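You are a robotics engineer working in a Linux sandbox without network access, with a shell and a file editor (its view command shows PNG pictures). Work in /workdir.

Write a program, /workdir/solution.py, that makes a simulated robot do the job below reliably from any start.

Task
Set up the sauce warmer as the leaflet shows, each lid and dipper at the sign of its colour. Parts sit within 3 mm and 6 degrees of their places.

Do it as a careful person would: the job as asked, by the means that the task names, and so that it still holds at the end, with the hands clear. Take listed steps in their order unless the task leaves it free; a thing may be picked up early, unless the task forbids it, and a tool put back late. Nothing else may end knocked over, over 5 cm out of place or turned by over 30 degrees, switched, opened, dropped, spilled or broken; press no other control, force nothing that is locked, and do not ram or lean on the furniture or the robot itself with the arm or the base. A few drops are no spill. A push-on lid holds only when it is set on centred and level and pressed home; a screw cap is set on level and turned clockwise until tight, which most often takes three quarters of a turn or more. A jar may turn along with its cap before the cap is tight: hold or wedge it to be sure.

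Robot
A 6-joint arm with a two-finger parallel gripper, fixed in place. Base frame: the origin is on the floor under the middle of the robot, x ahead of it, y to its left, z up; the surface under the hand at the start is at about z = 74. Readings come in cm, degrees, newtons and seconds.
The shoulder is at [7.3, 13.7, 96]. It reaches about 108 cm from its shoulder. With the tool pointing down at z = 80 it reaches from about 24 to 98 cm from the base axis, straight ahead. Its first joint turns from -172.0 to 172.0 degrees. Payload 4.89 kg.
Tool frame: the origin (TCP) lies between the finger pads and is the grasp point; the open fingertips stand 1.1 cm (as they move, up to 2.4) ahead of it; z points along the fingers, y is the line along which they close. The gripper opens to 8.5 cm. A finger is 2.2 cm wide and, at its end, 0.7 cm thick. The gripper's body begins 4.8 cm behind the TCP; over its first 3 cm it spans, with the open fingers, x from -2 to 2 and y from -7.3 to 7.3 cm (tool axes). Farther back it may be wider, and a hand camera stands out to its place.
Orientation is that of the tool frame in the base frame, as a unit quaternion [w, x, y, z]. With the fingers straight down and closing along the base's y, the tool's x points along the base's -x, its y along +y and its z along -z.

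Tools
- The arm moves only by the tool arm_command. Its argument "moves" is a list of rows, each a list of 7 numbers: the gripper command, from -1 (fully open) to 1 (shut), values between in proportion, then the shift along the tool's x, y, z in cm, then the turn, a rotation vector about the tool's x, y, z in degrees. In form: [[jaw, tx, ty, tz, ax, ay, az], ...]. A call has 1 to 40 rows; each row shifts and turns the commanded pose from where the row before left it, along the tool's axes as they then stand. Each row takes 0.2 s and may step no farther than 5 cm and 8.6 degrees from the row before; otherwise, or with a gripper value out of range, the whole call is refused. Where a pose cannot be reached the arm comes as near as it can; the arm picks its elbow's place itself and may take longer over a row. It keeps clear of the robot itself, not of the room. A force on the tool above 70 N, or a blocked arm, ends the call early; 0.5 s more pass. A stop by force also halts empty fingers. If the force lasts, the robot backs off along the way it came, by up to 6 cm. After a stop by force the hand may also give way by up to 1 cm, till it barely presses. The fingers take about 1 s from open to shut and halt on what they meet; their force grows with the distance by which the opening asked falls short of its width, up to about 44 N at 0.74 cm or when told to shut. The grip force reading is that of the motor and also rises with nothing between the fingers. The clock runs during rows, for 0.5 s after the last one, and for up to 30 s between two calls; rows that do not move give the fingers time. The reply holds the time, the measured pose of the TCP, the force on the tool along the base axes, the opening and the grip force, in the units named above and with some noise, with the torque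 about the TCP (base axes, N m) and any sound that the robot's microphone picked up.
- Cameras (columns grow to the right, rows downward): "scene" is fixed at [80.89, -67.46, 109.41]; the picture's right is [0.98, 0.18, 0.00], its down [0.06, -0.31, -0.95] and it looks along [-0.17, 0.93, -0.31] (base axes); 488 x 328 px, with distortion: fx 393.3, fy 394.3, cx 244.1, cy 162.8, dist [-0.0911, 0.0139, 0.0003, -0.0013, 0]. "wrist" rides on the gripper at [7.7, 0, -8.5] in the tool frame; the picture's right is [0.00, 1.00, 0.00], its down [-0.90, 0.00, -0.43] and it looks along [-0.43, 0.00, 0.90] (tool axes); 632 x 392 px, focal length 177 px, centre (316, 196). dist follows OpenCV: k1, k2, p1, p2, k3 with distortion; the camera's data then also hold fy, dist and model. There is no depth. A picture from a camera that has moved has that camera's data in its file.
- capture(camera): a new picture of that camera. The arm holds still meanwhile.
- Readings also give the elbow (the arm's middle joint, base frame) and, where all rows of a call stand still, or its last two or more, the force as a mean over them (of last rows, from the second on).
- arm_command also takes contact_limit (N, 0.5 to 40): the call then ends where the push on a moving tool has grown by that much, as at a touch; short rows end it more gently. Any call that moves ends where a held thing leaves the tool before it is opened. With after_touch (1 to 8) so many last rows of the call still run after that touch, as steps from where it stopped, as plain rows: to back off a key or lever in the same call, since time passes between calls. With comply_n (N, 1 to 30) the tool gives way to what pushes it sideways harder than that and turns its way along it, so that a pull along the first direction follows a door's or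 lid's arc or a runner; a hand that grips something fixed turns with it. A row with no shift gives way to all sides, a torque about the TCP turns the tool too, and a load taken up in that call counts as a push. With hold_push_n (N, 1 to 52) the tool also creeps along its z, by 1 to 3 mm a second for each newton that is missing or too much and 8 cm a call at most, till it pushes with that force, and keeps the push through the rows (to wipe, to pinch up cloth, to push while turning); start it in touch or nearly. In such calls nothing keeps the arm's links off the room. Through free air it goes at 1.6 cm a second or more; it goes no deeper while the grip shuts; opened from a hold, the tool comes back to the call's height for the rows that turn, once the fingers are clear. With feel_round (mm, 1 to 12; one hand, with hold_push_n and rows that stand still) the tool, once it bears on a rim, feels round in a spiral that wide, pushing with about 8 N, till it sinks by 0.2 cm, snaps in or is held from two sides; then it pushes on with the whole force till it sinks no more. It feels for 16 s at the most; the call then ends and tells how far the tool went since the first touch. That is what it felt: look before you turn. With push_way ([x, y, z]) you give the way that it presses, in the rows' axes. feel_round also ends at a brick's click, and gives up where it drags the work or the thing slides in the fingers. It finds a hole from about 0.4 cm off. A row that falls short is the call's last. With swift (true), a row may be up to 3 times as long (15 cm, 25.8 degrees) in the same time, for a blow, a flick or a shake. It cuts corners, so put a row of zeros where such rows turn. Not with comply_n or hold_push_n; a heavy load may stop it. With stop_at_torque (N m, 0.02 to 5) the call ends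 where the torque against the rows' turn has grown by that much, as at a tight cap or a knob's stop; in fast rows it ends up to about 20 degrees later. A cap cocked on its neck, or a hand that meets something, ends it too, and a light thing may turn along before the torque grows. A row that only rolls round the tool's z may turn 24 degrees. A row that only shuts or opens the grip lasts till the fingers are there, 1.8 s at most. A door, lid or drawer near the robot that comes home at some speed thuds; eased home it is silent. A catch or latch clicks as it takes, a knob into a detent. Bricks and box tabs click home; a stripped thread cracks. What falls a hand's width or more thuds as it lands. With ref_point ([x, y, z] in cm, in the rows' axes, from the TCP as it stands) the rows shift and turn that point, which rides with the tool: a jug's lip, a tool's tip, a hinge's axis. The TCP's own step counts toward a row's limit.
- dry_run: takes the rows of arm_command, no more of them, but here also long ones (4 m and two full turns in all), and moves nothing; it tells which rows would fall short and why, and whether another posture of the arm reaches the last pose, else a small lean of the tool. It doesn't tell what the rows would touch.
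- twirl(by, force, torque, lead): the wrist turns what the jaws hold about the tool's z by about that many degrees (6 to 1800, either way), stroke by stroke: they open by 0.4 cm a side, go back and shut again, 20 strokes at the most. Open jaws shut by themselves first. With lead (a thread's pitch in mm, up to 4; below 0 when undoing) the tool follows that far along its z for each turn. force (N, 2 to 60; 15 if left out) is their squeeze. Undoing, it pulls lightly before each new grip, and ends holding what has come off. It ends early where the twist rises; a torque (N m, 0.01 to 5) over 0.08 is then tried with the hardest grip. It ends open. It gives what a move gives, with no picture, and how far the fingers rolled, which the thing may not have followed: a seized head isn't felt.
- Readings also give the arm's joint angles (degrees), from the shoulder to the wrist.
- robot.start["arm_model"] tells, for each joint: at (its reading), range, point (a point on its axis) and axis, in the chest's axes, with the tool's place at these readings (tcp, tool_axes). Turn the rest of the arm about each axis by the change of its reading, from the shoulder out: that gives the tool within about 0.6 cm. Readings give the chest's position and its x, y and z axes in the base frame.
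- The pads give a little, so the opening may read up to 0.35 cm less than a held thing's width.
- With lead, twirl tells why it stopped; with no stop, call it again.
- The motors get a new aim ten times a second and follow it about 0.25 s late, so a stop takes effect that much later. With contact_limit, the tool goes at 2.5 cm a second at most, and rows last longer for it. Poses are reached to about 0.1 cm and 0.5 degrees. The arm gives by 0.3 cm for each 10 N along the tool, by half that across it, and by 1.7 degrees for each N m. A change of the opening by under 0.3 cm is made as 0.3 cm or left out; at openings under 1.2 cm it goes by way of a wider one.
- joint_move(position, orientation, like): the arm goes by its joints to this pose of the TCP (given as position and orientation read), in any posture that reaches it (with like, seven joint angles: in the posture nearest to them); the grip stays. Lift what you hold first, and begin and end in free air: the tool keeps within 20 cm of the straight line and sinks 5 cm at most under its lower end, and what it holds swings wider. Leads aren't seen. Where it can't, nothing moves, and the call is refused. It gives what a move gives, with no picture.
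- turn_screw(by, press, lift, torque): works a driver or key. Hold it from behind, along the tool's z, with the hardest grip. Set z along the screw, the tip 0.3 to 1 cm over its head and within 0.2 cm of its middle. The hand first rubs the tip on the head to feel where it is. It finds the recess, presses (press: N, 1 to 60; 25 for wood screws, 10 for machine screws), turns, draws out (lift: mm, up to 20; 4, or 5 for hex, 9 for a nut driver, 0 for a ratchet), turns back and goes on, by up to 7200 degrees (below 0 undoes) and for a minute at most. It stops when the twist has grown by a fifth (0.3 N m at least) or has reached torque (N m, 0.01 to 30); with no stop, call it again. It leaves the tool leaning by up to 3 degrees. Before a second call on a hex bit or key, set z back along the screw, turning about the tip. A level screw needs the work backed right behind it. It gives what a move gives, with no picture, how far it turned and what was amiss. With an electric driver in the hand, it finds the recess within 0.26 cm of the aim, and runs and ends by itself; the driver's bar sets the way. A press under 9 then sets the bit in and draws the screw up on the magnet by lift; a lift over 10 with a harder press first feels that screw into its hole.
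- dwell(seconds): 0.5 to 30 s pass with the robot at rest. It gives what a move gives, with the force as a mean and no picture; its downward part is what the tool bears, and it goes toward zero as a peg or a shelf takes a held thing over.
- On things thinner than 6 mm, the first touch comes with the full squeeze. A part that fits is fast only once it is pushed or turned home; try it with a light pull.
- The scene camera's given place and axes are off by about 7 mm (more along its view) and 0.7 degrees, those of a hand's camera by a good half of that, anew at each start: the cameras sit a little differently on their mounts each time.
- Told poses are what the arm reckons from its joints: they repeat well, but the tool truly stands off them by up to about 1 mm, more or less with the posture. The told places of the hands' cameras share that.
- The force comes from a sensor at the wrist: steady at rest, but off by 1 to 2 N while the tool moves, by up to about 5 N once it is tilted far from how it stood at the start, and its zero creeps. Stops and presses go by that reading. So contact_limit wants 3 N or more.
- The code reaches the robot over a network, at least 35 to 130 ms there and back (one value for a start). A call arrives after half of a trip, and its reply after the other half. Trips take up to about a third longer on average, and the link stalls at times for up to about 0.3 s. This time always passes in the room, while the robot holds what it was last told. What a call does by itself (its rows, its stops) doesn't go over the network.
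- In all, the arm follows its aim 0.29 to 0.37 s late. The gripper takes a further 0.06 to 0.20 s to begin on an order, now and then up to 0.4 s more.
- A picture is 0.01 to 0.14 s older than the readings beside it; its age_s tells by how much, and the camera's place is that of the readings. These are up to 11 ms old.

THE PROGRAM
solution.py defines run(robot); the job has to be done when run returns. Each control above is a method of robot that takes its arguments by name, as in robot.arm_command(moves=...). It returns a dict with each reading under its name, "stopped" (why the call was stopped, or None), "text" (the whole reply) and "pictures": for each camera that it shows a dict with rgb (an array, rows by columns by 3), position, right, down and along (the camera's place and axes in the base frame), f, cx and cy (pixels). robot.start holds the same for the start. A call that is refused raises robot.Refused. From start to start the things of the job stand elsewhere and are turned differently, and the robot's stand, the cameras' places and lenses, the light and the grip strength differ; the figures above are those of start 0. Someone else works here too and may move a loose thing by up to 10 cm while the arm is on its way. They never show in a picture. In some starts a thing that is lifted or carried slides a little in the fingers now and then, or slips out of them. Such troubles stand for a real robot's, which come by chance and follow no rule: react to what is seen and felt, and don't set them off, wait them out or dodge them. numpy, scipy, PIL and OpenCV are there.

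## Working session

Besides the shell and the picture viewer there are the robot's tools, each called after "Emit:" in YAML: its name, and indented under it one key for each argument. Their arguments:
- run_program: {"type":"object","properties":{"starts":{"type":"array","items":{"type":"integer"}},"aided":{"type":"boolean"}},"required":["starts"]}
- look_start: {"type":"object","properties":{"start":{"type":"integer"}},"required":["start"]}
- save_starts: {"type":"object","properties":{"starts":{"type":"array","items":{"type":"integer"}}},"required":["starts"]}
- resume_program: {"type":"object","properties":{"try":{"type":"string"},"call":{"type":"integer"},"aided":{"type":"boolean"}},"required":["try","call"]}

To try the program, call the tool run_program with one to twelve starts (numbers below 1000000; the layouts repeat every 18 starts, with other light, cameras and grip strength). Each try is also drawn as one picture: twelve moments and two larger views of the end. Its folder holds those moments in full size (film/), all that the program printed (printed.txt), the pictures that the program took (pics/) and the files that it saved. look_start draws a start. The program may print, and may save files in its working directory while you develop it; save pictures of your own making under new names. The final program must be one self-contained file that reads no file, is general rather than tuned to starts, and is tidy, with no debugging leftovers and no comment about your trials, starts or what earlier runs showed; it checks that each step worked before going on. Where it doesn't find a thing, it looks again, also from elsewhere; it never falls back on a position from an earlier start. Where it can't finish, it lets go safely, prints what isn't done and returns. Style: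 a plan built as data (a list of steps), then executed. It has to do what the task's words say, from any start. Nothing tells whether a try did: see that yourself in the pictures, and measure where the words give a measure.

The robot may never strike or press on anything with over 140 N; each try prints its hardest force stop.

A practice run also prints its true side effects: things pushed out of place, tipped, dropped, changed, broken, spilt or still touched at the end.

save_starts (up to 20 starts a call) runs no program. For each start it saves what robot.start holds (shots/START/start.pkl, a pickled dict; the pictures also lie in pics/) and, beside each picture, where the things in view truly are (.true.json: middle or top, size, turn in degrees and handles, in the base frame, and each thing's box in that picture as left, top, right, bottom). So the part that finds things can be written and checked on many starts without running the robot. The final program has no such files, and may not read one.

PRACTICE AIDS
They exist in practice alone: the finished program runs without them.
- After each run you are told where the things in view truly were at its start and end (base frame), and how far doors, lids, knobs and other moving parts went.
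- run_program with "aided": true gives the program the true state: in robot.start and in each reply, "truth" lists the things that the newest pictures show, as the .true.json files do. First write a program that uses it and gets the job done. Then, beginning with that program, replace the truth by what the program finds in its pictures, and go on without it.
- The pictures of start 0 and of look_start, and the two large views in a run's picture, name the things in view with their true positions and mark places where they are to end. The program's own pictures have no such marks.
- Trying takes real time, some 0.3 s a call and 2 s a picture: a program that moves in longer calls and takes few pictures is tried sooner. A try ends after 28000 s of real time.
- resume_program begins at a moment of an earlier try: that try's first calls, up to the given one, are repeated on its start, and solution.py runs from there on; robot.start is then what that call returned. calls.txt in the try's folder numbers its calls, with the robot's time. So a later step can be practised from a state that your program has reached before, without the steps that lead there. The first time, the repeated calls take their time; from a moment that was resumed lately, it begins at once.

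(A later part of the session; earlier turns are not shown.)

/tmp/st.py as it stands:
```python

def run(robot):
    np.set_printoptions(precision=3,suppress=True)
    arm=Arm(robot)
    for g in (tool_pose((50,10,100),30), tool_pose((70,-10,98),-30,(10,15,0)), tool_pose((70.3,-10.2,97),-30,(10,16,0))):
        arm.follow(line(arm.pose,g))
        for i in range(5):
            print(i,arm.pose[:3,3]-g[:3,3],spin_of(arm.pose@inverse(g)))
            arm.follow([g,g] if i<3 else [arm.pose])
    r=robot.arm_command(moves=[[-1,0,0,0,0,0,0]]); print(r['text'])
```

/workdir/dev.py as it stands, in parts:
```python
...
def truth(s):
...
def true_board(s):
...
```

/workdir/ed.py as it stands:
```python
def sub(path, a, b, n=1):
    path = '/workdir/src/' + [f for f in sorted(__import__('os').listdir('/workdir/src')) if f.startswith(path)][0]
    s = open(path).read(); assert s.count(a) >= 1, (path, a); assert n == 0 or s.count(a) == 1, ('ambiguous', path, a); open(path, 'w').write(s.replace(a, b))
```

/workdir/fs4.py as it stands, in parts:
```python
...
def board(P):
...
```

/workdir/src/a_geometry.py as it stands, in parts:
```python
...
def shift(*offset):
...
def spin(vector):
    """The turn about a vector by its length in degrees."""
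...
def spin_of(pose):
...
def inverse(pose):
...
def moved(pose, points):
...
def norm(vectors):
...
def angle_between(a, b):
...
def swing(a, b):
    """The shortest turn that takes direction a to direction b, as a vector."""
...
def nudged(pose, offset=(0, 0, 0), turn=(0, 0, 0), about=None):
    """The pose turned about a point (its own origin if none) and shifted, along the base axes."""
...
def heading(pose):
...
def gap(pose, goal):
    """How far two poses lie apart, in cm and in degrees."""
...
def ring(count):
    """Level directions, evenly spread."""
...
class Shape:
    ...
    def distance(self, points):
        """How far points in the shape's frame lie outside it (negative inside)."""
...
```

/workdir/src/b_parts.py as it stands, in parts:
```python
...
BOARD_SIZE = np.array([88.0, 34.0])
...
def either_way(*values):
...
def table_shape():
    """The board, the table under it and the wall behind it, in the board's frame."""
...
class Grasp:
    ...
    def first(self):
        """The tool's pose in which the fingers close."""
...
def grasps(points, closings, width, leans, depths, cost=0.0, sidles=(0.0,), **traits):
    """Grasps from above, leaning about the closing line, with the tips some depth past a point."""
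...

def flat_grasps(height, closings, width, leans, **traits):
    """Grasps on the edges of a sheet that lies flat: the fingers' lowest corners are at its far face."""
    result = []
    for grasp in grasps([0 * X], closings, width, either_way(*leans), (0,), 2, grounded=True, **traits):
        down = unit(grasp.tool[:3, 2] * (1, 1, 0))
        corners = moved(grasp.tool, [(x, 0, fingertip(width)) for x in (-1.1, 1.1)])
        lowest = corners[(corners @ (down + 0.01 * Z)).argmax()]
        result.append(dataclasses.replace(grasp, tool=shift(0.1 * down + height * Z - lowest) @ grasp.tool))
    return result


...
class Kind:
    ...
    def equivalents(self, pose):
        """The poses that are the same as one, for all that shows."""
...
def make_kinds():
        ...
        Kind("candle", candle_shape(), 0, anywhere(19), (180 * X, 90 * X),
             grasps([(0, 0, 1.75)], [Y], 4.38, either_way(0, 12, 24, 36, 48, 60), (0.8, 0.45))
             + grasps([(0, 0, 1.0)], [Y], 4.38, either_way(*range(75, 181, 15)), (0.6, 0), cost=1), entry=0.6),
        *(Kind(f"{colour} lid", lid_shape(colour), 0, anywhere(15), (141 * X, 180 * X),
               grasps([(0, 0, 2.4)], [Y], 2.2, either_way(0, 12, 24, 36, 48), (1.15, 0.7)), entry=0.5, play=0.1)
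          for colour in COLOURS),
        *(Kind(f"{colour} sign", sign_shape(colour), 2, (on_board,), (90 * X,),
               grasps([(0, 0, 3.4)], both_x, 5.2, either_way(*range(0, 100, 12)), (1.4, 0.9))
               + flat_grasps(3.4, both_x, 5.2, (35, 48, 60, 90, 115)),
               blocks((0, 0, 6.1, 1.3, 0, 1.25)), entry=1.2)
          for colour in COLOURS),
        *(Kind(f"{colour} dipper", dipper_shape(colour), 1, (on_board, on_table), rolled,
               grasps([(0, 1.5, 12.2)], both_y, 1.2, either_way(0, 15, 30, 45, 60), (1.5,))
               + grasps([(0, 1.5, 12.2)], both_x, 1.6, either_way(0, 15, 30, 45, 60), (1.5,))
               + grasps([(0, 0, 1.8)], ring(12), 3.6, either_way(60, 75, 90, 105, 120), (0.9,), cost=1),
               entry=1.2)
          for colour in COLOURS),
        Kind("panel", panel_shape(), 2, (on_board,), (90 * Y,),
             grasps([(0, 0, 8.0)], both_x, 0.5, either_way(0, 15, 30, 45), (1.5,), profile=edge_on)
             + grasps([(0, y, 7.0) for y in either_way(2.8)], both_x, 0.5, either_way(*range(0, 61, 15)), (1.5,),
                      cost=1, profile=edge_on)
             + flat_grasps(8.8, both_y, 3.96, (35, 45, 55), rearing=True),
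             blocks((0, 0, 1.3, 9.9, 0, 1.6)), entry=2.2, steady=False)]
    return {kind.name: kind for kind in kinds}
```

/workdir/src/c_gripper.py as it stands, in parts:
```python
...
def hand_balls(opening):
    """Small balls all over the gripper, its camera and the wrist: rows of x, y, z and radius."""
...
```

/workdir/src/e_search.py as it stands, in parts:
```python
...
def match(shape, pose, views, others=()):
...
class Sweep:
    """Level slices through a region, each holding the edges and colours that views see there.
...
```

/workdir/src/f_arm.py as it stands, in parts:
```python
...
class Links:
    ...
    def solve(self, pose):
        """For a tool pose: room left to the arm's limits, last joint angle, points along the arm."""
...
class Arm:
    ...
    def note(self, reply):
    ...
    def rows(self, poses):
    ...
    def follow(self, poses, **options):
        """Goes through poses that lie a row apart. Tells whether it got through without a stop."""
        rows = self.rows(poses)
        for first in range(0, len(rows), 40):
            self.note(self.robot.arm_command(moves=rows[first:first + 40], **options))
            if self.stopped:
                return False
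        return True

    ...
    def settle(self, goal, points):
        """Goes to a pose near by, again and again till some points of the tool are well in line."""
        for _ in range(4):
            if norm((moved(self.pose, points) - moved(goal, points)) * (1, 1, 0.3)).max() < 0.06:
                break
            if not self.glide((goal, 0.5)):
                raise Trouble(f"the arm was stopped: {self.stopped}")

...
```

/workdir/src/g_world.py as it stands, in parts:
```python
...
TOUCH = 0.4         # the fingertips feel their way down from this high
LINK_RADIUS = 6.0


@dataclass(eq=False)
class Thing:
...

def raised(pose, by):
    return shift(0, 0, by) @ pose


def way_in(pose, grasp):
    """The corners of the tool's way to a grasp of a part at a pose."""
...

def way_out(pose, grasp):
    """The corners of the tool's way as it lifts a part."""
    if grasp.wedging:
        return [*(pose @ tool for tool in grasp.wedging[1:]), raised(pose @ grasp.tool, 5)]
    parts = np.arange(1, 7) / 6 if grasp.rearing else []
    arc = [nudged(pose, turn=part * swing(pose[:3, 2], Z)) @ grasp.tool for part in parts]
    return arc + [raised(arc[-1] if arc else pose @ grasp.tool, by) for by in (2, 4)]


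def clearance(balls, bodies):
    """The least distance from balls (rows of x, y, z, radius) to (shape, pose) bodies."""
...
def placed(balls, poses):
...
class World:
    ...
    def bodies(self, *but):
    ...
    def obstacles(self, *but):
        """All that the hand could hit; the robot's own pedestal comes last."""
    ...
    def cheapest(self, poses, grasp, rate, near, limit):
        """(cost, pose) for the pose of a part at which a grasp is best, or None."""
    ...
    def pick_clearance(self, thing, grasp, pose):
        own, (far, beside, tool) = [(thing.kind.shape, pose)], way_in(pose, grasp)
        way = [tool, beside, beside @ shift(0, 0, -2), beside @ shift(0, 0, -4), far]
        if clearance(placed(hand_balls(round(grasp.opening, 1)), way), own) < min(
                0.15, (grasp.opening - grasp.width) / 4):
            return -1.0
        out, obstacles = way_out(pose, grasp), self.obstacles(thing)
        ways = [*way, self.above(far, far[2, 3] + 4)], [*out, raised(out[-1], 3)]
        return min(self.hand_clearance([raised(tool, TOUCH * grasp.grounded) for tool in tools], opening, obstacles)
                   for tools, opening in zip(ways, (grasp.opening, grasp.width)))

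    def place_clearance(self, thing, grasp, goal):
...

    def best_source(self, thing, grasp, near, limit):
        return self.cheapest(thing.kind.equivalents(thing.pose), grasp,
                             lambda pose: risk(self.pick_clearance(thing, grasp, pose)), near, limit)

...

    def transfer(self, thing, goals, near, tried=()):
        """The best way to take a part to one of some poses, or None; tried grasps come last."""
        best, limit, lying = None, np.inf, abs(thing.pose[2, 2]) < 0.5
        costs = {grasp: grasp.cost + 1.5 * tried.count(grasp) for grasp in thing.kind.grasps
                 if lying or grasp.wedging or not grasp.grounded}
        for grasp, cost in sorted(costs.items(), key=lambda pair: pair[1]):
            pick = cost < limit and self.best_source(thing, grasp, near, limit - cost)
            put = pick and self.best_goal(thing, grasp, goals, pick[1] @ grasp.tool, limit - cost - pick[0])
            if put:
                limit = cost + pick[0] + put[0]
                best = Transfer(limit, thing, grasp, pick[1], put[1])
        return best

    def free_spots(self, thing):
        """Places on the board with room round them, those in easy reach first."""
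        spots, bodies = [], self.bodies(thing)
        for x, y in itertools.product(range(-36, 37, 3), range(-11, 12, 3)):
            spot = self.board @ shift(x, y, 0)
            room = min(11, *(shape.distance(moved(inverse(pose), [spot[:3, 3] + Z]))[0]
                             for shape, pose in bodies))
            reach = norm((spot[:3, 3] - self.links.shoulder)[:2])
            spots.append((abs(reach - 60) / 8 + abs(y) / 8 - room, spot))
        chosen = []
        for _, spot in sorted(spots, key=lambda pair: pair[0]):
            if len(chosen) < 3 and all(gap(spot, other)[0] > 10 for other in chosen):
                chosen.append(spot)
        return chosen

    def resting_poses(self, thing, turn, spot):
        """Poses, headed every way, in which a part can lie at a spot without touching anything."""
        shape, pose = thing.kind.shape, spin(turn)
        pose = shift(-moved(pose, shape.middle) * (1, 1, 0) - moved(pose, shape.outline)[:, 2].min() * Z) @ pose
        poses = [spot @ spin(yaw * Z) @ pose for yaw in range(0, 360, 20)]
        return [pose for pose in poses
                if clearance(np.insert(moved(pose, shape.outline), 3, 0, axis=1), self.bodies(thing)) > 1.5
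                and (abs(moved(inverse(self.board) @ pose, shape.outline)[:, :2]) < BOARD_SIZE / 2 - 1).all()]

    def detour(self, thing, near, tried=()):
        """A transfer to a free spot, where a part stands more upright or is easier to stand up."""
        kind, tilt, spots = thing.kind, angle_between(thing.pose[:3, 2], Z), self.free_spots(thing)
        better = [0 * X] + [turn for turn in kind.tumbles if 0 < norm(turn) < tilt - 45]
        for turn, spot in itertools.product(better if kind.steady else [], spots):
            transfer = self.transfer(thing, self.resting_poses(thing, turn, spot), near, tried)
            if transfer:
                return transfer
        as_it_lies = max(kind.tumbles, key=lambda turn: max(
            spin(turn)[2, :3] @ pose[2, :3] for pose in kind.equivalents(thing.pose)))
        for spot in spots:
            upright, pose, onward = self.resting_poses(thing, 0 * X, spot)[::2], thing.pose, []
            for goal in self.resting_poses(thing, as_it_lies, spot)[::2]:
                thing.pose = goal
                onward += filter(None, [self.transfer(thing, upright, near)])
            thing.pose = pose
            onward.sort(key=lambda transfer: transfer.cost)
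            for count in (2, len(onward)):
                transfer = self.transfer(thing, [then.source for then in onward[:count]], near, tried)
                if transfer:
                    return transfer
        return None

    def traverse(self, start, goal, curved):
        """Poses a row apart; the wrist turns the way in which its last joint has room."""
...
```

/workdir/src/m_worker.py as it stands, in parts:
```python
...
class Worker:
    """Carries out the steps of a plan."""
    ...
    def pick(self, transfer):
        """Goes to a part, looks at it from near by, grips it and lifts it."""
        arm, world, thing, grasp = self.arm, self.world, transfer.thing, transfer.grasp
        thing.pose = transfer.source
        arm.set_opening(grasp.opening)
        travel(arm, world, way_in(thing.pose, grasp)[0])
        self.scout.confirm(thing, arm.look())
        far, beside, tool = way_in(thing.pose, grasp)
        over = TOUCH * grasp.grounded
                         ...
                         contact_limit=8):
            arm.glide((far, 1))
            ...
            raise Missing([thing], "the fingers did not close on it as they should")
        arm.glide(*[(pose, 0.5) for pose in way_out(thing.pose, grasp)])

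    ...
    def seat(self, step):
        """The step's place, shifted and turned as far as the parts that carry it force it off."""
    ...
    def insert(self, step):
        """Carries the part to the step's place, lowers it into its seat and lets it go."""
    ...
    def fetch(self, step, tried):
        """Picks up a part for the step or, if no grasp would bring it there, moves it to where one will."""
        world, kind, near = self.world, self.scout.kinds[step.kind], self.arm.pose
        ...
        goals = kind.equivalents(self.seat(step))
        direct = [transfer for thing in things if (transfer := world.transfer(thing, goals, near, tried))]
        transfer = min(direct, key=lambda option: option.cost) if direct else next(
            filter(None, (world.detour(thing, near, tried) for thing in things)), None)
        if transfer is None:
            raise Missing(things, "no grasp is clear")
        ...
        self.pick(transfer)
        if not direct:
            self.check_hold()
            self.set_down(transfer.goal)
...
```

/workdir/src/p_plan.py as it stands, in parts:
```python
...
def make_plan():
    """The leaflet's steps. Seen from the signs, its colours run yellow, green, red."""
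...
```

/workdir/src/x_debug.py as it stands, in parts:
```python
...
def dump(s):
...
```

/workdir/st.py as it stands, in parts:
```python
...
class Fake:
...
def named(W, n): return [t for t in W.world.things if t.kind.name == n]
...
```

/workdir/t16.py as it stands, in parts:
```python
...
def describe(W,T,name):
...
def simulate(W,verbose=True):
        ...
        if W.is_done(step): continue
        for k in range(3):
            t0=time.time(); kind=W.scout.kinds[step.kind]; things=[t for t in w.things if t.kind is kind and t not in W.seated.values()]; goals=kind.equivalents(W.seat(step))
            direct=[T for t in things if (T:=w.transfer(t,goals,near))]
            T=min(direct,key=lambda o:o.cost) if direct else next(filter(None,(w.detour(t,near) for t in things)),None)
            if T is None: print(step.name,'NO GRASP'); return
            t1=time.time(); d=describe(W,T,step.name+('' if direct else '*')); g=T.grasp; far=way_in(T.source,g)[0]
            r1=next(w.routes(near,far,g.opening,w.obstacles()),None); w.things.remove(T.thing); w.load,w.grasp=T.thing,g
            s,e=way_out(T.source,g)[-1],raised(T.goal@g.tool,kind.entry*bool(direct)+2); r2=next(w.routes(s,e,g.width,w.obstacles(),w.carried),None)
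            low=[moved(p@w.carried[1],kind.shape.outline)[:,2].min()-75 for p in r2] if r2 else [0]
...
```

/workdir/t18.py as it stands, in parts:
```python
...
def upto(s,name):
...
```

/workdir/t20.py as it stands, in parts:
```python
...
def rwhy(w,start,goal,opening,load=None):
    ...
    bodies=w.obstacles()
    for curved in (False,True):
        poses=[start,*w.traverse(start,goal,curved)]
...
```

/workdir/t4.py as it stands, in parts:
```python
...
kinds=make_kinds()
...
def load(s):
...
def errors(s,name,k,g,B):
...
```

```bash
cd /workdir; cat > /tmp/e.py <<'EOF'
import sys; sys.path.insert(0,'/workdir')
from ed import sub
sub('g_', '''        """A tool pose at a height: straight over one or, if that is out of reach, back along its axis."""
        rise = height - pose[2, 3]
        if self.links.solve(raised(pose, rise))[0] > 0:
            return raised(pose, rise)
        return pose @ shift(0, 0, rise / pose[2, 2])
''', '''        """A tool pose straight over one or back along its axis, as near to a height as can be reached."""
        rise = height - pose[2, 3]
        options = (option for by in [rise, *np.arange(rise - 1, 0, -1), 0]
                   for option in (raised(pose, by), pose @ shift(0, 0, by / pose[2, 2])))
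        return next((option for option in options if self.links.solve(option)[0] > 0), pose)
''')
EOF
python3 /tmp/e.py; cat > t21.py <<'EOF'
from t18 import *
W,step=upto(1,'yellow lid'); w=W.world; t=named(W,'yellow lid')[0]; print(t.pose[:3,3].round(), moved(inverse(w.board),t.pose[:3,3]).round(1), angle_between(t.pose[:3,2],Z), 'seat',W.seat(step)[:3,3].round())
for g in t.kind.grasps:
    print(f'{g.cost:.1f}', 'pick',np.round([w.pick_clearance(t,g,p) for p in t.kind.equivalents(t.pose)],1).max(), 'put',np.round([w.place_clearance(t,g,p) for p in t.kind.equivalents(W.seat(step))],1).max())
for u in w.things: print(u.kind.name, moved(inverse(w.board),u.pose[:3,3]).round(1), round(angle_between(u.pose[:3,2],Z)))
EOF
(python3 t20.py 16 8 > /tmp/a.txt 2>&1 &  python3 t21.py > /tmp/b.txt 2>&1; wait); cat /tmp/a.txt /tmp/b.txt
```

```text
== 16
start [39. 45. 92.] room 18(span 48 out 44 roll 85 q5 90 mast 28) goal [-4. 22. 87.] room 2(span 21 out 14 roll 121 q5 99 mast 12)
curved False
   [14. 31. 89.] [-1. -1. -1. -1. -1. -1. -1.] room -2(span 27 out 21 roll 92 q5 96 mast 8)
   [11. 30. 89.] [-1. -1. -1. -1. -1. -1. -1.] room -4(span 25 out 19 roll 95 q5 97 mast 6)
   [ 8. 28. 88.] [-1. -1. -1. -1. -1. -1. -1.] room -5(span 24 out 17 roll 99 q5 98 mast 5)
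   [ 5. 26. 88.] [-1. -1. -1. -1. -1. -1. -1.] room -4(span 23 out 16 roll 103 q5 98 mast 6)
curved True
right pot      cost 1.9 w8.3 lean 11/12 clr 2.2/0.7 hid 0.00 cam [-7.  7.] route None 26 h 11/14 2.1s 5.1s
== 8
[ 62. -27.  75.] [ 3.5 23.3 -0.2] 19.117121982105818 seat [ 45. -14.  85.]
1.0 pick -1.0 put 0.9
1.7 pick -1.0 put 0.9
0.7 pick -1.0 put 0.9
1.4 pick -1.0 put 0.9
0.5 pick -1.0 put 0.9
1.2 pick -1.0 put 0.9
0.2 pick -1.0 put 0.8
0.9 pick -1.0 put 1.1
0.0 pick -1.0 put 0.9
0.7 pick -1.0 put 1.3
0.2 pick -1.0 put 0.8
0.9 pick -1.0 put 1.1
0.5 pick -1.0 put 0.9
1.2 pick -1.0 put 0.9
0.7 pick -1.0 put 0.9
1.4 pick -1.0 put 0.9
1.0 pick -1.0 put 0.9
1.7 pick -1.0 put 0.9
base [-0.   6.5  0.1] 0
leaflet [-2.1 19.2 -0.4] 60
plate [-0.   5.5  9.9] 0
pot [-9.   5.5  5.5] 0
pot [-0.   5.5  5.5] 0
pot [9.  5.5 5.5] 0
candle [-9.   5.5  1.9] 0
candle [-0.   5.5  1.9] 0
candle [9.  5.5 1.9] 0
red lid [ 45.  -12.7  -0.2] 13
green lid [42.2 13.8  0.1] 1
yellow lid [ 3.5 23.3 -0.2] 19
red sign [ 20.  -12.4   0.1] 2
green sign [28.8 -6.9  0.1] 3
yellow sign [ 29.  -12.5   0. ] 1
red dipper [29.   6.2  0.1] 1
green dipper [26.2 -0.2  0.2] 0
yellow dipper [29.5 18.   0.9] 88
panel [-14.    5.5   1.9] 0
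panel [14.   5.5  1.9] 0
```

```bash
cd /workdir; cat > /tmp/t.py <<'EOF'
import sys; sys.path.insert(0,'/workdir')
from dev import *
for s in range(18):
    B=true_board(s); print(s, 'board',B[:2,3].round(), round(heading(B)), '|', '; '.join(f"{t['name'].split()[0][0]}{t['name'].split()[-1][:3]} {moved(inverse(B),t['centre'])[:2].round().astype(int)} t{t['tilt']:.0f}" for t in truth(s) if 'lid' in t['name'] or 'dipper' in t['name']))
EOF
python3 /tmp/t.py; ls -la sv/found1.pkl sv/found4.pkl; cat t4.py | head -40
```

```text
0 board [51. 25.] -45 | ylid [45  0] t16; ydip [31 27] t88; glid [45 12] t15; gdip [30 -2] t0; rlid [ 45 -15] t16; rdip [30  7] t0
1 board [ 39. -24.] -90 | ylid [42  1] t0; ydip [30 25] t88; glid [42 14] t0; gdip [26  0] t0; rlid [ 45 -13] t15; rdip [29  6] t0
2 board [58. 25.] -45 | ylid [39  0] t0; ydip [30 14] t0; glid [43 12] t0; gdip [31 -1] t0; rlid [ 44 -14] t0; rdip [26  5] t0
3 board [58. 25.] -45 | ylid [42  0] t0; ydip [21 27] t88; glid [45 16] t16; gdip [25 -3] t0; rlid [ 39 -12] t0; rdip [28  4] t0
4 board [55. 19.] -44 | ylid [39  0] t0; ydip [27 16] t0; gdip [31 -2] t0; rlid [ 45 -14] t17; rdip [27  6] t0
5 board [53. 17.] -46 | ylid [40 -4] t0; ydip [28 17] t0; glid [43 15] t0; gdip [29 -1] t0; rlid [ 39 -16] t0; rdip [31  7] t0
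6 board [54.  7.] -45 | ylid [39  0] t0; ydip [31 16] t0; glid [40 13] t0; gdip [29 -1] t0; rlid [ 46 -16] t13; rdip [29  6] t0
7 board [52. 10.] -46 | ylid [41  3] t0; ydip [32 13] t0; glid [42 18] t16; gdip [25 -1] t0; rlid [ 43 -17] t0; rdip [25  7] t0
8 board [46. 22.] -45 | ylid [45  0] t15; ydip [29 14] t0; glid [42 19] t14; gdip [29 -1] t0; rlid [ 41 -13] t0; rdip [29  6] t0
9 board [59. 23.] -45 | ylid [42  6] t0; ydip [31 28] t90; glid [40 19] t13; gdip [30 -2] t0; rlid [ 43 -11] t0; rdip [27  8] t0
10 board [ 39. -24.] -90 | ylid [41  3] t0; ydip [25 17] t0; glid [35 18] t19; gdip [26 -3] t0; rlid [ 40 -17] t0; rdip [29  6] t0
11 board [54. 14.] -44 | ylid [39  0] t0; ydip [29 14] t0; glid [38 16] t0; gdip [29 -1] t0; rlid [ 45 -12] t18; rdip [28  7] t0
12 board [53. 30.] -44 | ylid [39  0] t0; ydip [26 14] t0; glid [42 11] t0; gdip [29 -1] t0; rlid [ 40 -14] t0; rdip [29  6] t0
13 board [55. 14.] -45 | ylid [39  0] t0; ydip [31 15] t0; glid [43 13] t0; gdip [29 -1] t0; rlid [ 39 -12] t0; rdip [26  9] t0
14 board [67. 15.] -46 | ylid [39  0] t0; ydip [29 16] t0; glid [43 16] t0; gdip [29 -1] t0; rlid [ 39 -12] t0; rdip [29  6] t0
15 board [52. 17.] -44 | ylid [39  0] t0; ydip [29 13] t0; glid [39 16] t0; gdip [29 -1] t0; rlid [ 39 -12] t0; rdip [29  6] t0
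16 board [38. 39.] 0 | ylid [45  0] t19; ydip [30 16] t0; glid [41 13] t0; gdip [29 -1] t0; rlid [ 44 -17] t0; rdip [25  7] t0
17 board [55. 29.] -45 | ylid [45  2] t15; ydip [27 28] t100; glid [39 18] t16; gdip [28 -3] t0; rlid [ 43 -12] t0; rdip [28  8] t0
-rw-r--r-- 1 agent agent 3368 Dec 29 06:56 sv/found1.pkl
-rw-r--r-- 1 agent agent 3368 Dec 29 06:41 sv/found4.pkl
from dev import *
kinds=make_kinds()
TN={'candle':'warming candle','pot':'sauce pot','panel':'end panel','plate':'top plate'}
def tname(k,n):
    if k in TN: return n==TN[k]
    c,w=k.split(); return n.startswith(c) and n.endswith(w)
def load(s):
    B,m,V=survey(s); B,P,m.pose=pickle.load(open(f'sv/cal{s}.pkl','rb')); B[2,3]=P[2,3]-.1
    return B,P,V
def errors(s,name,k,g,B):
    T=[t for t in truth(s) if tname(name,t['name'])]; c=moved(g,k.shape.middle)
    if name=='panel': T=[dict(centre=moved(true_board(s),(21,y,4.6)),tilt=0,yaw=heading(true_board(s))) for y in (-2,10.9)]
    if not T: return 0.0,f'@{moved(inverse(B),c)}'
    t=min(T,key=lambda t:norm(c-t['centre'])); d=c-t['centre']
    tilt=angle_between(g[:3,2],Z); e=f"{d} t{tilt:.0f}/{t['tilt']}"
    if k.symmetry and t['tilt']<30: e+=f" y{wrapped((heading(g)-t['yaw'])*k.symmetry)/k.symmetry:.0f}"
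    return norm(d),e
ORDER=['leaflet','plate','pot','candle']+[f'{c} {w}' for w in ('lid','sign','dipper') for c in COLOURS]+['panel']
if __name__=='__main__':
  for s in map(int,sys.argv[1:]):
    B,P,V=load(s); S=V['survey']+V['cal'][1::2]; t00=time.time(); found=[]
    sw=Sweep(S,B,(-56,-22),(56,38)); others=[(kinds['base'].shape,P)]; line=''
    for name in ORDER:
        k=kinds[name]
        n={'candle':3,'pot':3,'panel':2}.get(name,1); t=time.time()
        if name=='leaflet': R=search(Sweep(S+V['high'],B,(-40,10),(40,70),.5),k,k.rests,2,others)
        else: R=search(sw,k,k.rests,n+1,others,k.stand)
        if len(R)<n or R[n-1][0]<.33: R=sorted(R+search(sw,k,[(t_,h) for t_ in k.tumbles for h in (0,-1)],n,others),key=lambda r:-r[0])
        line+=f' |{name} '
        for i,(m,p) in enumerate(R[:n+1]):
            e=errors(s,name,k,p,B) if name!='leaflet' else (1,f'{(inverse(B)@p)[:3,3]}{spin_of(spin(-heading(p)*Z)@p)}')
            if i<n: others.append((k.shape,p)); found.append((name,p)); line+=f'{m*100:.0f}'+(f'<<{e[1]}>>' if e[0]>.45 else '')+' '
            else: line+=f'({m*100:.0f}'+(f'{moved(inverse(B),p[:3,3]).round()}' if m>.4 else '')+')'
        if time.time()-t>3: line+=f'[{time.time()-t:.0f}s]'
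    print(s,f'{time.time()-t00:.0f}s',line,flush=True); pickle.dump(found,open(f'sv/found{s}.pkl','wb'))
```

```bash
cd /workdir; cat > t22.py <<'EOF'
from st import *
from t4 import load, errors
for s in map(int,sys.argv[1:]):
    start=pickle.load(open(f'shots/{s}/start.pkl','rb')); W=Worker(Fake(start),make_plan()); w=W.world; sc=W.scout
    B,P,V=load(s); S=V['survey']+V['cal'][1::2]; t00=time.time(); w.board=B; w.furniture=[table_shape()]; sc.base=Thing(sc.kinds['base'],P); w.things=[sc.base]
    missing=collections.Counter(st.kind for st in W.plan)+collections.Counter(['leaflet'])
    sweep=Sweep(S,B,(-56,-22),(56,38)); coarse=Sweep(S+V['high'],B,(-50,10),(50,70),.5); line=''
    for name,kind in sc.kinds.items():
        if missing[name]:
            n=sc.note(coarse if name=='leaflet' else sweep,kind,missing[name]); missing[name]-=n
            for t in w.things[len(w.things)-n:]:
                m=match(kind.shape,t.pose,S,w.bodies(t)); e=errors(s,name,kind,t.pose,B) if name!='leaflet' else (0,'')
                if e[0]>.4 or m.support<.45: line+=f' |{name} {m.support:.2f} {e[1]}'
    print(s,f'{time.time()-t00:.0f}s',list(missing.elements()),line,flush=True); pickle.dump([(t.kind.name,t.pose) for t in w.things[1:]],open(f'sv/found{s}.pkl','wb'))
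EOF
(OMP_NUM_THREADS=1 python3 t22.py 0 1 2 3 4 5 6 7 8 > /tmp/a.txt 2>&1 &  OMP_NUM_THREADS=1 python3 t22.py 9 10 11 12 13 14 15 16 17 > /tmp/b.txt 2>&1; wait); cat /tmp/a.txt /tmp/b.txt
```

```text
0 62s []  |panel 0.68 [-0.27  0.25  0.26] t1/0 y1
1 66s [] 
2 39s [] 
3 67s [] 
4 32s [] 
5 30s []  |panel 0.68 [-0.24  0.19  0.29] t0/0 y0
6 34s [] 
7 34s []  |green lid 0.43 [-0.07 -0.08  0.1 ] t14/16 |green dipper 0.39 [-0.01 -0.08 -0.  ] t1/0 y2
8 31s [] 
9 64s [] 
10 42s [] 
11 40s [] 
12 38s []  |yellow dipper 0.43 [-0.09  0.05  0.34] t0/0 y-4
13 38s []  |panel 0.68 [-0.34  0.15  0.22] t0/0 y0
14 35s [] 
15 29s []  |yellow dipper 0.42 [0.2  0.   0.29] t1/0 y3
16 32s [] 
17 63s []  |leaflet 0.43 
```

```bash
cd /workdir; cat > /tmp/e.py <<'EOF'
import sys; sys.path.insert(0,'/workdir')
from ed import sub
sub('g_', '''    def traverse(self, start, goal, curved):
        """Poses a row apart; the wrist turns the way in which its last joint has room."""''', '''    def traverse(self, start, goal, bulge):
        """Poses a row apart, on a line or (with a bulge) on an arc round the shoulder.

        The wrist turns the way in which its last joint has room.
        """''')
sub('g_', '''        length = norm(ends[1] - ends[0]) * (1.3 if curved else 1)
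''', '''        length = norm(ends[1] - ends[0]) * (1.3 if bulge else 1) + 2 * bulge
''')
sub('g_', '''            at = moved(spin(mix @ bearings * Z), (mix @ radii, 0, mix @ ends[:, 2])) if curved else mix @ ends
''', '''            radius = mix @ radii + bulge * np.sin(np.pi * part)
            at = moved(spin(mix @ bearings * Z), (radius, 0, mix @ ends[:, 2])) if bulge else mix @ ends
''')
sub('g_', '''        for rise, curved in itertools.product((0, 4, 9, 15, 22), (False, True)):
            poses = [start, *self.traverse(start, goal, curved)]''', '''        for rise, bulge in itertools.product((0, 5, 12, 20), (0, 1, 10, -10)):
            poses = [start, *self.traverse(start, goal, bulge)]''')
sub('g_', "+ 2 * bulge\n", "+ 2 * abs(bulge)\n")
EOF
python3 /tmp/e.py; sed -i 's/for curved in (False,True)/for curved in (0,1,10)/' t20.py
(OMP_NUM_THREADS=1 python3 t20.py 16 1 10 5 > /tmp/a.txt 2>&1 &  OMP_NUM_THREADS=1 python3 t20.py 14 6 7 12 2 > /tmp/b.txt 2>&1; wait); cat /tmp/a.txt /tmp/b.txt
```

```text
== 16
== 1
right candle   cost 6.6 w4.38 lean 30/48 clr 1.1/0.2 hid 0.00 cam [-1.  1.] route 15 15 h 6/6 2.3s 0.1s
yellow dipper* cost 7.6 w3.6 lean 28/60 clr 0.7/0.5 hid 0.00 cam [ 2. -3.] route 42 21 h 8/16 1.1s 0.2s
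== 10
right candle   cost 6.3 w4.38 lean 29/48 clr 1.1/0.3 hid 0.00 cam [-0.  1.] route 19 14 h 5/6 2.1s 0.1s
== 5
== 14
green lid      cost 5.4 w2.2 lean 49/48 clr 1.1/0.9 hid 0.08 cam [ 0. 12.] route 34 22 h 16/17 0.5s 0.3s
== 6
right pot*     cost 1.5 w8.3 lean 24/24 clr 2.8/3.0 hid 0.00 cam [ 1. -3.] route 23 23 h 5/12 3.0s 0.4s
== 7
== 12
== 2
```

```bash
cd /workdir; cat > /tmp/e.py <<'EOF'
import sys; sys.path.insert(0,'/workdir')
from ed import sub
sub('b_', '''def flat_grasps(height, closings, width, leans, **traits):
    """Grasps on the edges of a sheet that lies flat: the fingers' lowest corners are at its far face."""''',
'''def flat_grasps(point, closings, width, leans, depth=0.1, **traits):
    """Grasps on the edges of a part that lies flat, the fingers' lowest corners some depth past a point."""''')
sub('b_', "tool=shift(0.1 * down + height * Z - lowest) @ grasp.tool", "tool=shift(point + depth * down - lowest) @ grasp.tool")
sub('b_', "flat_grasps(3.4, both_x", "flat_grasps(3.4 * Z, both_x")
sub('b_', "flat_grasps(8.8, both_y", "flat_grasps(8.8 * Z, both_y")
sub('b_', '''               + grasps([(0, 0, 1.8)], ring(12), 3.6, either_way(60, 75, 90, 105, 120), (0.9,), cost=1),
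''', '''               + grasps([(0, 0, 1.8)], ring(12), 3.6, either_way(60, 75, 90, 105, 120), (0.9,), cost=1)
               + flat_grasps((0, 1.5, 11.5), both_x, 1.6, (40, 50, 60), 0.4, rearing=True)
               + flat_grasps((0, 1.5, 11.5), both_y, 1.2, (40, 50, 60), 0.6, rearing=True),
''')
sub('g_', '''def way_out(pose, grasp):
    """The corners of the tool's way as it lifts a part."""
    if grasp.wedging:
        return [*(pose @ tool for tool in grasp.wedging[1:]), raised(pose @ grasp.tool, 5)]
    parts = np.arange(1, 7) / 6 if grasp.rearing else []
    arc = [nudged(pose, turn=part * swing(pose[:3, 2], Z)) @ grasp.tool for part in parts]
    return arc + [raised(arc[-1] if arc else pose @ grasp.tool, by) for by in (2, 4)]
''', '''def lowest(shape, pose):
    return moved(pose, shape.outline)[:, 2].min()


def way_out(shape, pose, grasp):
    """The corners of the tool's way as it lifts a part."""
    if grasp.wedging:
        return [*(pose @ tool for tool in grasp.wedging[1:]), raised(pose @ grasp.tool, 5)]
    arc = [nudged(pose, turn=k / 6 * swing(pose[:3, 2], Z)) for k in range(1, 7) if grasp.rearing]
    arc = [raised(stage, lowest(shape, pose) + 0.2 - lowest(shape, stage)) @ grasp.tool for stage in arc]
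    return arc + [raised(arc[-1] if arc else pose @ grasp.tool, by) for by in (2, 4)]
''')
sub('g_', "way_out(pose, grasp), self.obstacles(thing)", "way_out(thing.kind.shape, pose, grasp), self.obstacles(thing)")
sub('m_', "way_out(thing.pose, grasp)", "way_out(thing.kind.shape, thing.pose, grasp)")
sub('g_', '''    def best_source(self, thing, grasp, near, limit):
        return self.cheapest(thing.kind.equivalents(thing.pose), grasp,
''', '''    def best_source(self, thing, grasp, source, near, limit):
        return self.cheapest(thing.kind.equivalents(source), grasp,
''')
sub('g_', '''    def transfer(self, thing, goals, near, tried=()):
        """The best way to take a part to one of some poses, or None; tried grasps come last."""
        best, limit, lying = None, np.inf, abs(thing.pose[2, 2]) < 0.5
''', '''    def transfer(self, thing, source, goals, near, tried=()):
        """The best way to take a part from a pose to one of some others, or None; tried grasps come last."""
        best, limit, lying = None, np.inf, abs(source[2, 2]) < 0.5
''')
sub('g_', "self.best_source(thing, grasp, near, limit - cost)", "self.best_source(thing, grasp, source, near, limit - cost)")
sub('g_', "- moved(pose, shape.outline)[:, 2].min() * Z) @ pose", "- lowest(shape, pose) * Z) @ pose")
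s=open('/workdir/src/g_world.py').read()
a=s.index("    def detour(self"); b=s.index("    def traverse(self")
s=s[:a]+'''    def stand_up(self, thing, source, spots, near, tried=()):
        """A transfer to one of some spots that leaves a part upright, or else much less tilted."""
        kind, tilt = thing.kind, angle_between(source[:3, 2], Z)
        turns = [0 * X] * kind.steady + [turn for turn in kind.tumbles if 0 < norm(turn) < tilt - 45]
        return first(self.transfer(thing, source, self.resting_poses(thing, turn, spot), near, tried)
                     for turn, spot in itertools.product(turns, spots))

    def turn_round(self, thing, goals, spot, near, tried):
        """A transfer to a spot that leaves a part lying as it does, but headed as suits a next grasp."""
        as_it_lies = max(thing.kind.tumbles, key=lambda turn: max(
            spin(turn)[2, :3] @ pose[2, :3] for pose in thing.kind.equivalents(thing.pose)))
        rests = self.resting_poses(thing, as_it_lies, spot)[::2]
        for go_on in (lambda rest: self.transfer(thing, rest, goals, near),
                      lambda rest: self.stand_up(thing, rest, [spot], near)):
            onward = sorted(filter(None, map(go_on, rests)), key=lambda transfer: transfer.cost)
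            transfer = first(self.transfer(thing, thing.pose, [then.source for then in onward[:count]], near, tried)
                             for count in (2, len(onward)))
            if transfer:
                return transfer
        return None

    def detours(self, thing, goals, near, tried):
        """Transfers to free spots, from which a part may be easier to take to its goals."""
        spots = self.free_spots(thing)
        yield self.stand_up(thing, thing.pose, spots, near, tried)
        if thing.pose[2, 2] < 0.5:
            yield first(self.turn_round(thing, goals, spot, near, tried) for spot in spots)

    def next_move(self, things, goals, near, tried):
        """The transfer of one of some parts to a goal or, if that is awkward, to a free spot; or None."""
        direct = [self.transfer(thing, thing.pose, goals, near, tried) for thing in things]
        options = [(transfer.cost, transfer) for transfer in direct if transfer]
        for thing in things:
            detours = filter(None, self.detours(thing, goals, near, tried))
            while min((cost for cost, _ in options), default=np.inf) > AWKWARD and (detour := next(detours, None)):
                onward = self.transfer(thing, detour.goal, goals, near)
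                options.append((max(detour.cost, onward.cost if onward else 2 * AWKWARD) + 1.5, detour))
        return min(options, key=lambda option: option[0], default=(None, None))[1]

'''+s[b:]
s=s.replace('''def raised(pose, by):''','''def first(options):
    return next(filter(None, options), None)


def raised(pose, by):''')
s=s.replace("LINK_RADIUS = 6.0\n","LINK_RADIUS = 6.0\nAWKWARD = 4.5       # from this cost of a transfer on, a detour is worth a thought\n")
open('/workdir/src/g_world.py','w').write(s)
sub('m_', '''        direct = [transfer for thing in things if (transfer := world.transfer(thing, goals, near, tried))]
        transfer = min(direct, key=lambda option: option.cost) if direct else next(
            filter(None, (world.detour(thing, near, tried) for thing in things)), None)
''', '''        transfer = world.next_move(things, goals, near, tried)
''')
sub('m_', "        if not direct:\n", "        if not any(transfer.goal is goal for goal in goals):\n")
sub('m_', "or, if no grasp would bring it there, moves it to where one will.", "or, if no grasp would bring it there well, moves it to where one will.")
sub('f_', '''        for first in range(0, len(rows), 40):
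            self.note(self.robot.arm_command(moves=rows[first:first + 40], **options))''','''        for start in range(0, len(rows), 40):
            self.note(self.robot.arm_command(moves=rows[start:start + 40], **options))''')
s=open('/workdir/t16.py').read()
s=s.replace('''            direct=[T for t in things if (T:=w.transfer(t,goals,near))]
            T=min(direct,key=lambda o:o.cost) if direct else next(filter(None,(w.detour(t,near) for t in things)),None)
''','''            T=w.next_move(things,goals,near,[]); direct=T and any(T.goal is g for g in goals)
''').replace("way_out(T.source,g)","way_out(kind.shape,T.source,g)").replace("range(3)","range(4)")
open('/workdir/t16.py','w').write(s)
EOF
python3 /tmp/e.py
(OMP_NUM_THREADS=1 python3 t17.py 0 1 17 > /tmp/a.txt 2>&1 &  OMP_NUM_THREADS=1 python3 t17.py 3 9 14 10 > /tmp/b.txt 2>&1; wait); cat /tmp/a.txt /tmp/b.txt
```

```text
== 0
yellow dipper NO GRASP
== 1
right candle*  cost 4.6 w4.38 lean 32/48 clr 0.9/0.8 hid 0.00 cam [0. 1.] route 17 12 h 4/6 4.6s 0.1s
yellow dipper* cost 7.6 w3.6 lean 28/60 clr 0.7/0.5 hid 0.00 cam [ 2. -3.] route 42 21 h 8/16 15.3s 0.2s
== 17
yellow dipper* cost 5.7 w3.6 lean 5/11 clr 1.1/0.6 hid 0.00 cam [-0. -7.] route 31 32 h 11/21 4.9s 0.3s
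yellow dipper* cost 6.8 w3.6 lean 11/11 clr 0.6/0.6 hid 0.00 cam [-0. -7.] route 5 5 h 4/4 5.6s 0.0s
yellow dipper* cost 6.8 w3.6 lean 11/11 clr 0.6/0.6 hid 0.00 cam [-0. -7.] route 5 5 h 4/4 5.6s 0.0s
yellow dipper* cost 6.8 w3.6 lean 11/11 clr 0.6/0.6 hid 0.00 cam [-0. -7.] route 5 5 h 4/4 5.9s 0.0s
== 3
yellow dipper NO GRASP
== 9
yellow dipper* cost 5.2 w3.6 lean 9/1 clr 0.6/1.1 hid 0.00 cam [-7.  1.] route 16 21 h 12/16 9.3s 0.2s
yellow dipper* cost 7.2 w3.6 lean 31/60 clr 0.7/0.5 hid 0.00 cam [-7. -9.] route 9 23 h 3/4 10.7s 0.1s
== 14
green lid      cost 5.4 w2.2 lean 49/48 clr 1.1/0.9 hid 0.08 cam [ 0. 12.] route 34 22 h 16/17 1.3s 0.3s
== 10
right candle*  cost 4.3 w4.38 lean 29/48 clr 1.1/0.8 hid 0.00 cam [0. 1.] route 19 11 h 3/5 4.6s 0.1s
```

```bash
cd /workdir; cat > t21.py <<'EOF'
from t18 import *
W,step=upto(int(sys.argv[1]),'yellow dipper'); w=W.world; t=named(W,'yellow dipper')[0]; print(t.pose[:3,3].round(), moved(inverse(w.board),t.pose[:3,3]).round(1), angle_between(t.pose[:3,2],Z), 'up',t.pose[2,:3], 'low',lowest(t.kind.shape,t.pose)-w.board[2,3])
spot=w.free_spots(t)[0]
as_it_lies = max(t.kind.tumbles, key=lambda turn: max(spin(turn)[2, :3] @ pose[2, :3] for pose in t.kind.equivalents(t.pose)))
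rests=w.resting_poses(t,as_it_lies,spot); print(len(rests), rests[0][2,:3], moved(inverse(w.board),spot[:3,3]))
goal=W.seat(step)
for g in t.kind.grasps:
    if not g.grounded: continue
    if angle_between((rests[0]@g.tool)[:3,2],-Z)>70: continue
    own=[(t.kind.shape,rests[0])]; far,beside,tool=way_in(rests[0],g)
    print(f'{g.cost:.1f} w{g.width} lean {angle_between(tool[:3,2],-Z):.0f} own {clearance(placed(hand_balls(round(g.opening,1)),[tool]),own):.2f} low {placed(hand_balls(round(g.opening,1)),[tool])[:,2].min()-w.board[2,3]:.2f}', 'pick',np.round([w.pick_clearance(t,g,p) for p in rests[::2]],1), 'put',np.round(w.place_clearance(t,g,goal),1))
EOF
python3 t21.py 0;  python3 t21.py 17
```

```text
[86. 19. 76.] [29.3 20.4  0.9] 88.36177672101424 up [ 0.04 -1.    0.03] low -0.8441365516550121
4 [ 0.34 -0.94  0.03] [-36.  10.  -0.]
2.8 w1.6 lean 51 own 0.51 low -0.29 pick [-3.4  0.1] put 3.0
3.0 w1.6 lean 43 own 0.51 low -0.29 pick [-0.9  0.1] put 2.3
3.2 w1.6 lean 34 own 0.51 low -0.29 pick [0.1 0.1] put 1.0
3.2 w1.6 lean 34 own 0.51 low -0.29 pick [ 0.1 -2.3] put -0.1
3.0 w1.6 lean 43 own 0.51 low -0.29 pick [-0.9 -0.1] put 1.9
2.8 w1.6 lean 51 own 0.51 low -0.29 pick [-3.4  0.1] put 3.0
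[89. 24. 76.] [27.2 20.8  1.3] 100.02863603000445 up [ 0.49  0.85 -0.17] low -1.00535575815978
6 [ 0.64  0.75 -0.16] [-36.   1.   0.]
3.2 w1.6 lean 55 own 0.51 low -0.16 pick [-1.  -0.2 -1. ] put -1.0
3.0 w1.6 lean 62 own 0.51 low -0.16 pick [-1.  -0.3 -1. ] put -1.0
2.8 w1.6 lean 69 own 0.51 low -0.35 pick [-1. -5. -1.] put -1.0
2.8 w1.6 lean 69 own 0.51 low -0.35 pick [-0.5 -5.  -1. ] put -1.0
3.0 w1.6 lean 62 own 0.51 low -0.16 pick [-1.  -1.3 -1. ] put -1.0
3.2 w1.6 lean 55 own 0.51 low -0.16 pick [-1. -1. -1.] put -1.0
3.0 w1.2 lean 67 own 0.52 low -0.70 pick [-0.4 -1.  -1. ] put 2.6
3.2 w1.2 lean 62 own 0.52 low -0.40 pick [-0.3 -1.  -1. ] put 2.4
3.2 w1.2 lean 62 own 0.52 low -0.40 pick [-1. -1. -1.] put 2.2
3.0 w1.2 lean 67 own 0.52 low -0.70 pick [-0.4 -1.  -1. ] put 2.6
```

```bash
cd /workdir; cat > /tmp/e.py <<'EOF'
import sys; sys.path.insert(0,'/workdir')
from ed import sub
sub('b_', '''def flat_grasps(point, closings, width, leans, depth=0.1, **traits):
    """Grasps on the edges of a part that lies flat, the fingers' lowest corners some depth past a point."""''',
'''def flat_grasps(height, closings, width, leans, **traits):
    """Grasps on the edges of a sheet that lies flat: the fingers' lowest corners are at its far face."""''')
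sub('b_', "tool=shift(point + depth * down - lowest) @ grasp.tool", "tool=shift(0.1 * down + height * Z - lowest) @ grasp.tool")
sub('b_', "flat_grasps(3.4 * Z, both_x", "flat_grasps(3.4, both_x")
sub('b_', "flat_grasps(8.8 * Z, both_y", "flat_grasps(8.8, both_y")
sub('b_', '''               + grasps([(0, 0, 1.8)], ring(12), 3.6, either_way(60, 75, 90, 105, 120), (0.9,), cost=1)
               + flat_grasps((0, 1.5, 11.5), both_x, 1.6, (40, 50, 60), 0.4, rearing=True)
               + flat_grasps((0, 1.5, 11.5), both_y, 1.2, (40, 50, 60), 0.6, rearing=True),
''', '''               + grasps([(0, 0, 1.8)], ring(12), 3.6, either_way(40, 50, 62, 75, 90, 105, 120), (0.6,)),
''')
s=open('/workdir/src/g_world.py').read()
a=s.index("    def free_spots(self"); b=s.index("    def traverse(self")
s=s[:a]+'''    def free_spots(self, thing):
        """Places on the board with room round them, those in easy reach first."""
        spots, bodies = [], self.bodies(thing)
        for x, y in itertools.product(range(-39, 40, 3), range(-12, 13, 2)):
            spot = self.board @ shift(x, y, 0)
            room = min(10, *(BOARD_SIZE / 2 + 2 - np.abs([x, y])),
                       *(shape.distance(moved(inverse(pose), [spot[:3, 3] + Z]))[0] for shape, pose in bodies))
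            spots.append((abs(norm((spot[:3, 3] - self.links.shoulder)[:2]) - 55) / 8 - room, spot))
        chosen = []
        for _, spot in sorted(spots, key=lambda pair: pair[0]):
            if len(chosen) < 4 and all(gap(spot, other)[0] > 10 for other in chosen):
                chosen.append(spot)
        return chosen

    def resting_poses(self, thing, turn, spot):
        """Poses, headed every way, in which a part can lie at a spot without touching anything."""
        shape, pose = thing.kind.shape, spin(turn)
        pose = shift(-moved(pose, shape.middle) * (1, 1, 0) - lowest(shape, pose) * Z) @ pose
        poses = [spot @ spin(yaw * Z) @ pose for yaw in range(0, 360, 20)]
        return [pose for pose in poses
                if clearance(np.insert(moved(pose, shape.outline), 3, 0, axis=1), self.bodies(thing)) > 1.5
                and (abs(moved(inverse(self.board) @ pose, shape.outline)[:, :2]) < BOARD_SIZE / 2 - 1).all()]

    def stand_up(self, thing, source, spot, near, tried=()):
        """A transfer to a spot that leaves a part upright, or else much less tilted."""
        kind, tilt = thing.kind, angle_between(source[:3, 2], Z)
        turns = [0 * X] * kind.steady + [turn for turn in kind.tumbles if 0 < norm(turn) < tilt - 45]
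        return first(self.transfer(thing, source, self.resting_poses(thing, turn, spot), near, tried)
                     for turn in turns)

    def detours(self, thing, goals, near, tried):
        """Transfers to free spots, each with what the worst move on that way to the goals would cost.

        The part is stood up there or, if it lies, only turned round to suit the grasp that stands it up.
        """
        for spot in self.free_spots(thing):
            if transfer := self.stand_up(thing, thing.pose, spot, near, tried):
                then = self.transfer(thing, transfer.goal, goals, near)
                yield max(transfer.cost, then.cost if then else 2 * AWKWARD) + REGRASP, transfer
            rests = self.resting_poses(thing, spin_of(thing.pose), spot)[::2] if thing.pose[2, 2] < 0.5 else []
            for rest in rests:
                then = self.transfer(thing, rest, goals, near) or self.stand_up(thing, rest, spot, near)
                if transfer := then and self.transfer(thing, thing.pose, [then.source], near, tried):
                    yield max(transfer.cost, then.cost) + 2 * REGRASP, transfer

    def next_move(self, things, goals, near, tried):
        """The transfer of one of some parts to a goal or, if that is awkward, to a free spot; or None."""
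        direct = [self.transfer(thing, thing.pose, goals, near, tried) for thing in things]
        options = [(transfer.cost, transfer) for transfer in direct if transfer]
        if all(cost > AWKWARD for cost, _ in options):
            options += [option for thing in things for option in self.detours(thing, goals, near, tried)]
        return min(options, key=lambda option: option[0], default=(None, None))[1]

'''+s[b:]
s=s.replace("is worth a thought\n","is worth a thought\nREGRASP = 1.2       # the cost of putting a part down and taking it anew\n")
open('/workdir/src/g_world.py','w').write(s)
EOF
python3 /tmp/e.py
(OMP_NUM_THREADS=1 python3 t17.py 0 1 17 > /tmp/a.txt 2>&1 &  OMP_NUM_THREADS=1 python3 t17.py 3 9 14 10 > /tmp/b.txt 2>&1; wait); cat /tmp/a.txt /tmp/b.txt
```

```text
== 0
yellow dipper* cost 2.3 w3.6 lean 3/3 clr 1.4/1.2 hid 0.00 cam [-7. -4.] route 21 25 h 11/21 22.3s 0.4s
yellow dipper* cost 5.0 w3.6 lean 48/40 clr 0.6/0.8 hid 0.00 cam [-11.  -2.] route 11 19 h 3/4 36.8s 0.1s
== 1
right candle*  cost 4.6 w4.38 lean 32/48 clr 0.9/0.8 hid 0.00 cam [-0.  1.] route 17 12 h 4/6 20.6s 0.1s
yellow dipper* cost 5.2 w3.6 lean 26/62 clr 1.0/0.6 hid 0.00 cam [4. 1.] route 41 31 h 10/24 26.4s 0.6s
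== 17
yellow dipper* cost 2.3 w3.6 lean 5/5 clr 1.4/1.4 hid 0.00 cam [ 7. -4.] route 16 24 h 8/16 37.8s 0.4s
yellow dipper* cost 4.5 w3.6 lean 60/40 clr 0.8/0.8 hid 0.00 cam [ 8. -9.] route 14 21 h 3/4 44.4s 0.1s
== 3
yellow dipper* cost 3.9 w3.6 lean 5/5 clr 0.6/1.2 hid 0.00 cam [ 2. -7.] route 28 39 h 14/28 60.6s 0.5s
yellow dipper* cost 5.1 w3.6 lean 47/40 clr 0.5/0.8 hid 0.00 cam [ 0. -0.] route 11 17 h 3/4 57.6s 0.1s
== 9
yellow dipper* cost 4.4 w3.6 lean 9/9 clr 0.9/0.9 hid 0.00 cam [ 4. -7.] route 30 33 h 6/14 46.6s 0.6s
yellow dipper* cost 6.7 w3.6 lean 28/62 clr 0.4/0.6 hid 0.00 cam [-3.  3.] route 9 20 h 4/4 58.0s 0.2s
== 14
green lid      cost 5.4 w2.2 lean 49/48 clr 1.1/0.9 hid 0.08 cam [ 0. 12.] route 34 22 h 16/17 4.7s 0.5s
== 10
right candle*  cost 4.3 w4.38 lean 29/48 clr 1.1/0.8 hid 0.00 cam [-0.  1.] route 19 11 h 3/5 25.6s 0.1s
```

```bash
cd /workdir; sed -i 's/ring(12), 3.6, either_way(40/ring(24), 3.6, either_way(40/' src/b_parts.py; cat > t21.py <<'EOF'
from t18 import *
import cProfile,pstats
W,step=upto(int(sys.argv[1]),'yellow dipper'); w=W.world; t=named(W,'yellow dipper')[0]
pr=cProfile.Profile(); pr.enable(); T=w.next_move([t],[W.seat(step)],W.arm.pose,[]); pr.disable(); print(describe(W,T,''))
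pstats.Stats(pr).sort_stats('cumtime').print_stats(22)
EOF
python3 t21.py 9 | cut -c1-150
```

```text
               cost 4.2 w3.6 lean 9/9 clr 0.9/0.9 hid 0.00 cam [-7. -2.]
         31619051 function calls (31494057 primitive calls) in 102.144 seconds

   Ordered by: cumulative time
   List reduced from 209 to 22 due to restriction <22>

   ncalls  tottime  percall  cumtime  percall filename:lineno(function)
        1    0.000    0.000  102.143  102.143 /workdir/src/g_world.py:246(next_move)
       13    0.001    0.000  101.280    7.791 /workdir/src/g_world.py:231(detours)
       44    0.072    0.002  100.765    2.290 /workdir/src/g_world.py:188(transfer)
    17171    0.296    0.000   99.650    0.006 /workdir/src/g_world.py:142(cheapest)
    11278    0.529    0.000   78.009    0.007 /workdir/src/g_world.py:120(hand_clearance)
    16368    0.075    0.000   74.013    0.005 /workdir/src/g_world.py:177(best_source)
    26106   17.172    0.001   69.333    0.003 /workdir/src/g_world.py:62(clearance)
     3884    0.047    0.000   65.484    0.017 /workdir/src/g_world.py:179(<lambda>)
     3884    0.153    0.000   65.410    0.017 /workdir/src/g_world.py:159(pick_clearance)
292378/169160    0.208    0.000   57.084    0.000 {built-in method builtins.min}
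    11652    0.099    0.000   56.964    0.005 /workdir/src/g_world.py:167(<genexpr>)
3901/2149    0.005    0.000   56.658    0.026 {built-in method builtins.next}
       17    0.001    0.000   55.893    3.288 /workdir/src/g_world.py:224(stand_up)
       17    0.000    0.000   55.891    3.288 /workdir/src/g_world.py:34(first)
       34    0.001    0.000   55.890    1.644 /workdir/src/g_world.py:228(<genexpr>)
      803    0.004    0.000   26.669    0.033 /workdir/src/g_world.py:181(best_goal)
    67497    0.785    0.000   25.496    0.000 /workdir/src/a_geometry.py:200(distance)
     1755    0.027    0.000   24.853    0.014 /workdir/src/g_world.py:182(rate)
    93772   15.112    0.000   24.712    0.000 /workdir/src/a_geometry.py:202(nearest)
     1755    0.077    0.000   22.029    0.013 /workdir/src/g_world.py:170(place_clearance)
  2218240   20.806    0.000   20.806    0.000 {method 'reduce' of 'numpy.ufunc' objects}
    93385    6.860    0.000   18.654    0.000 /workdir/src/f_arm.py:54(solve)
```

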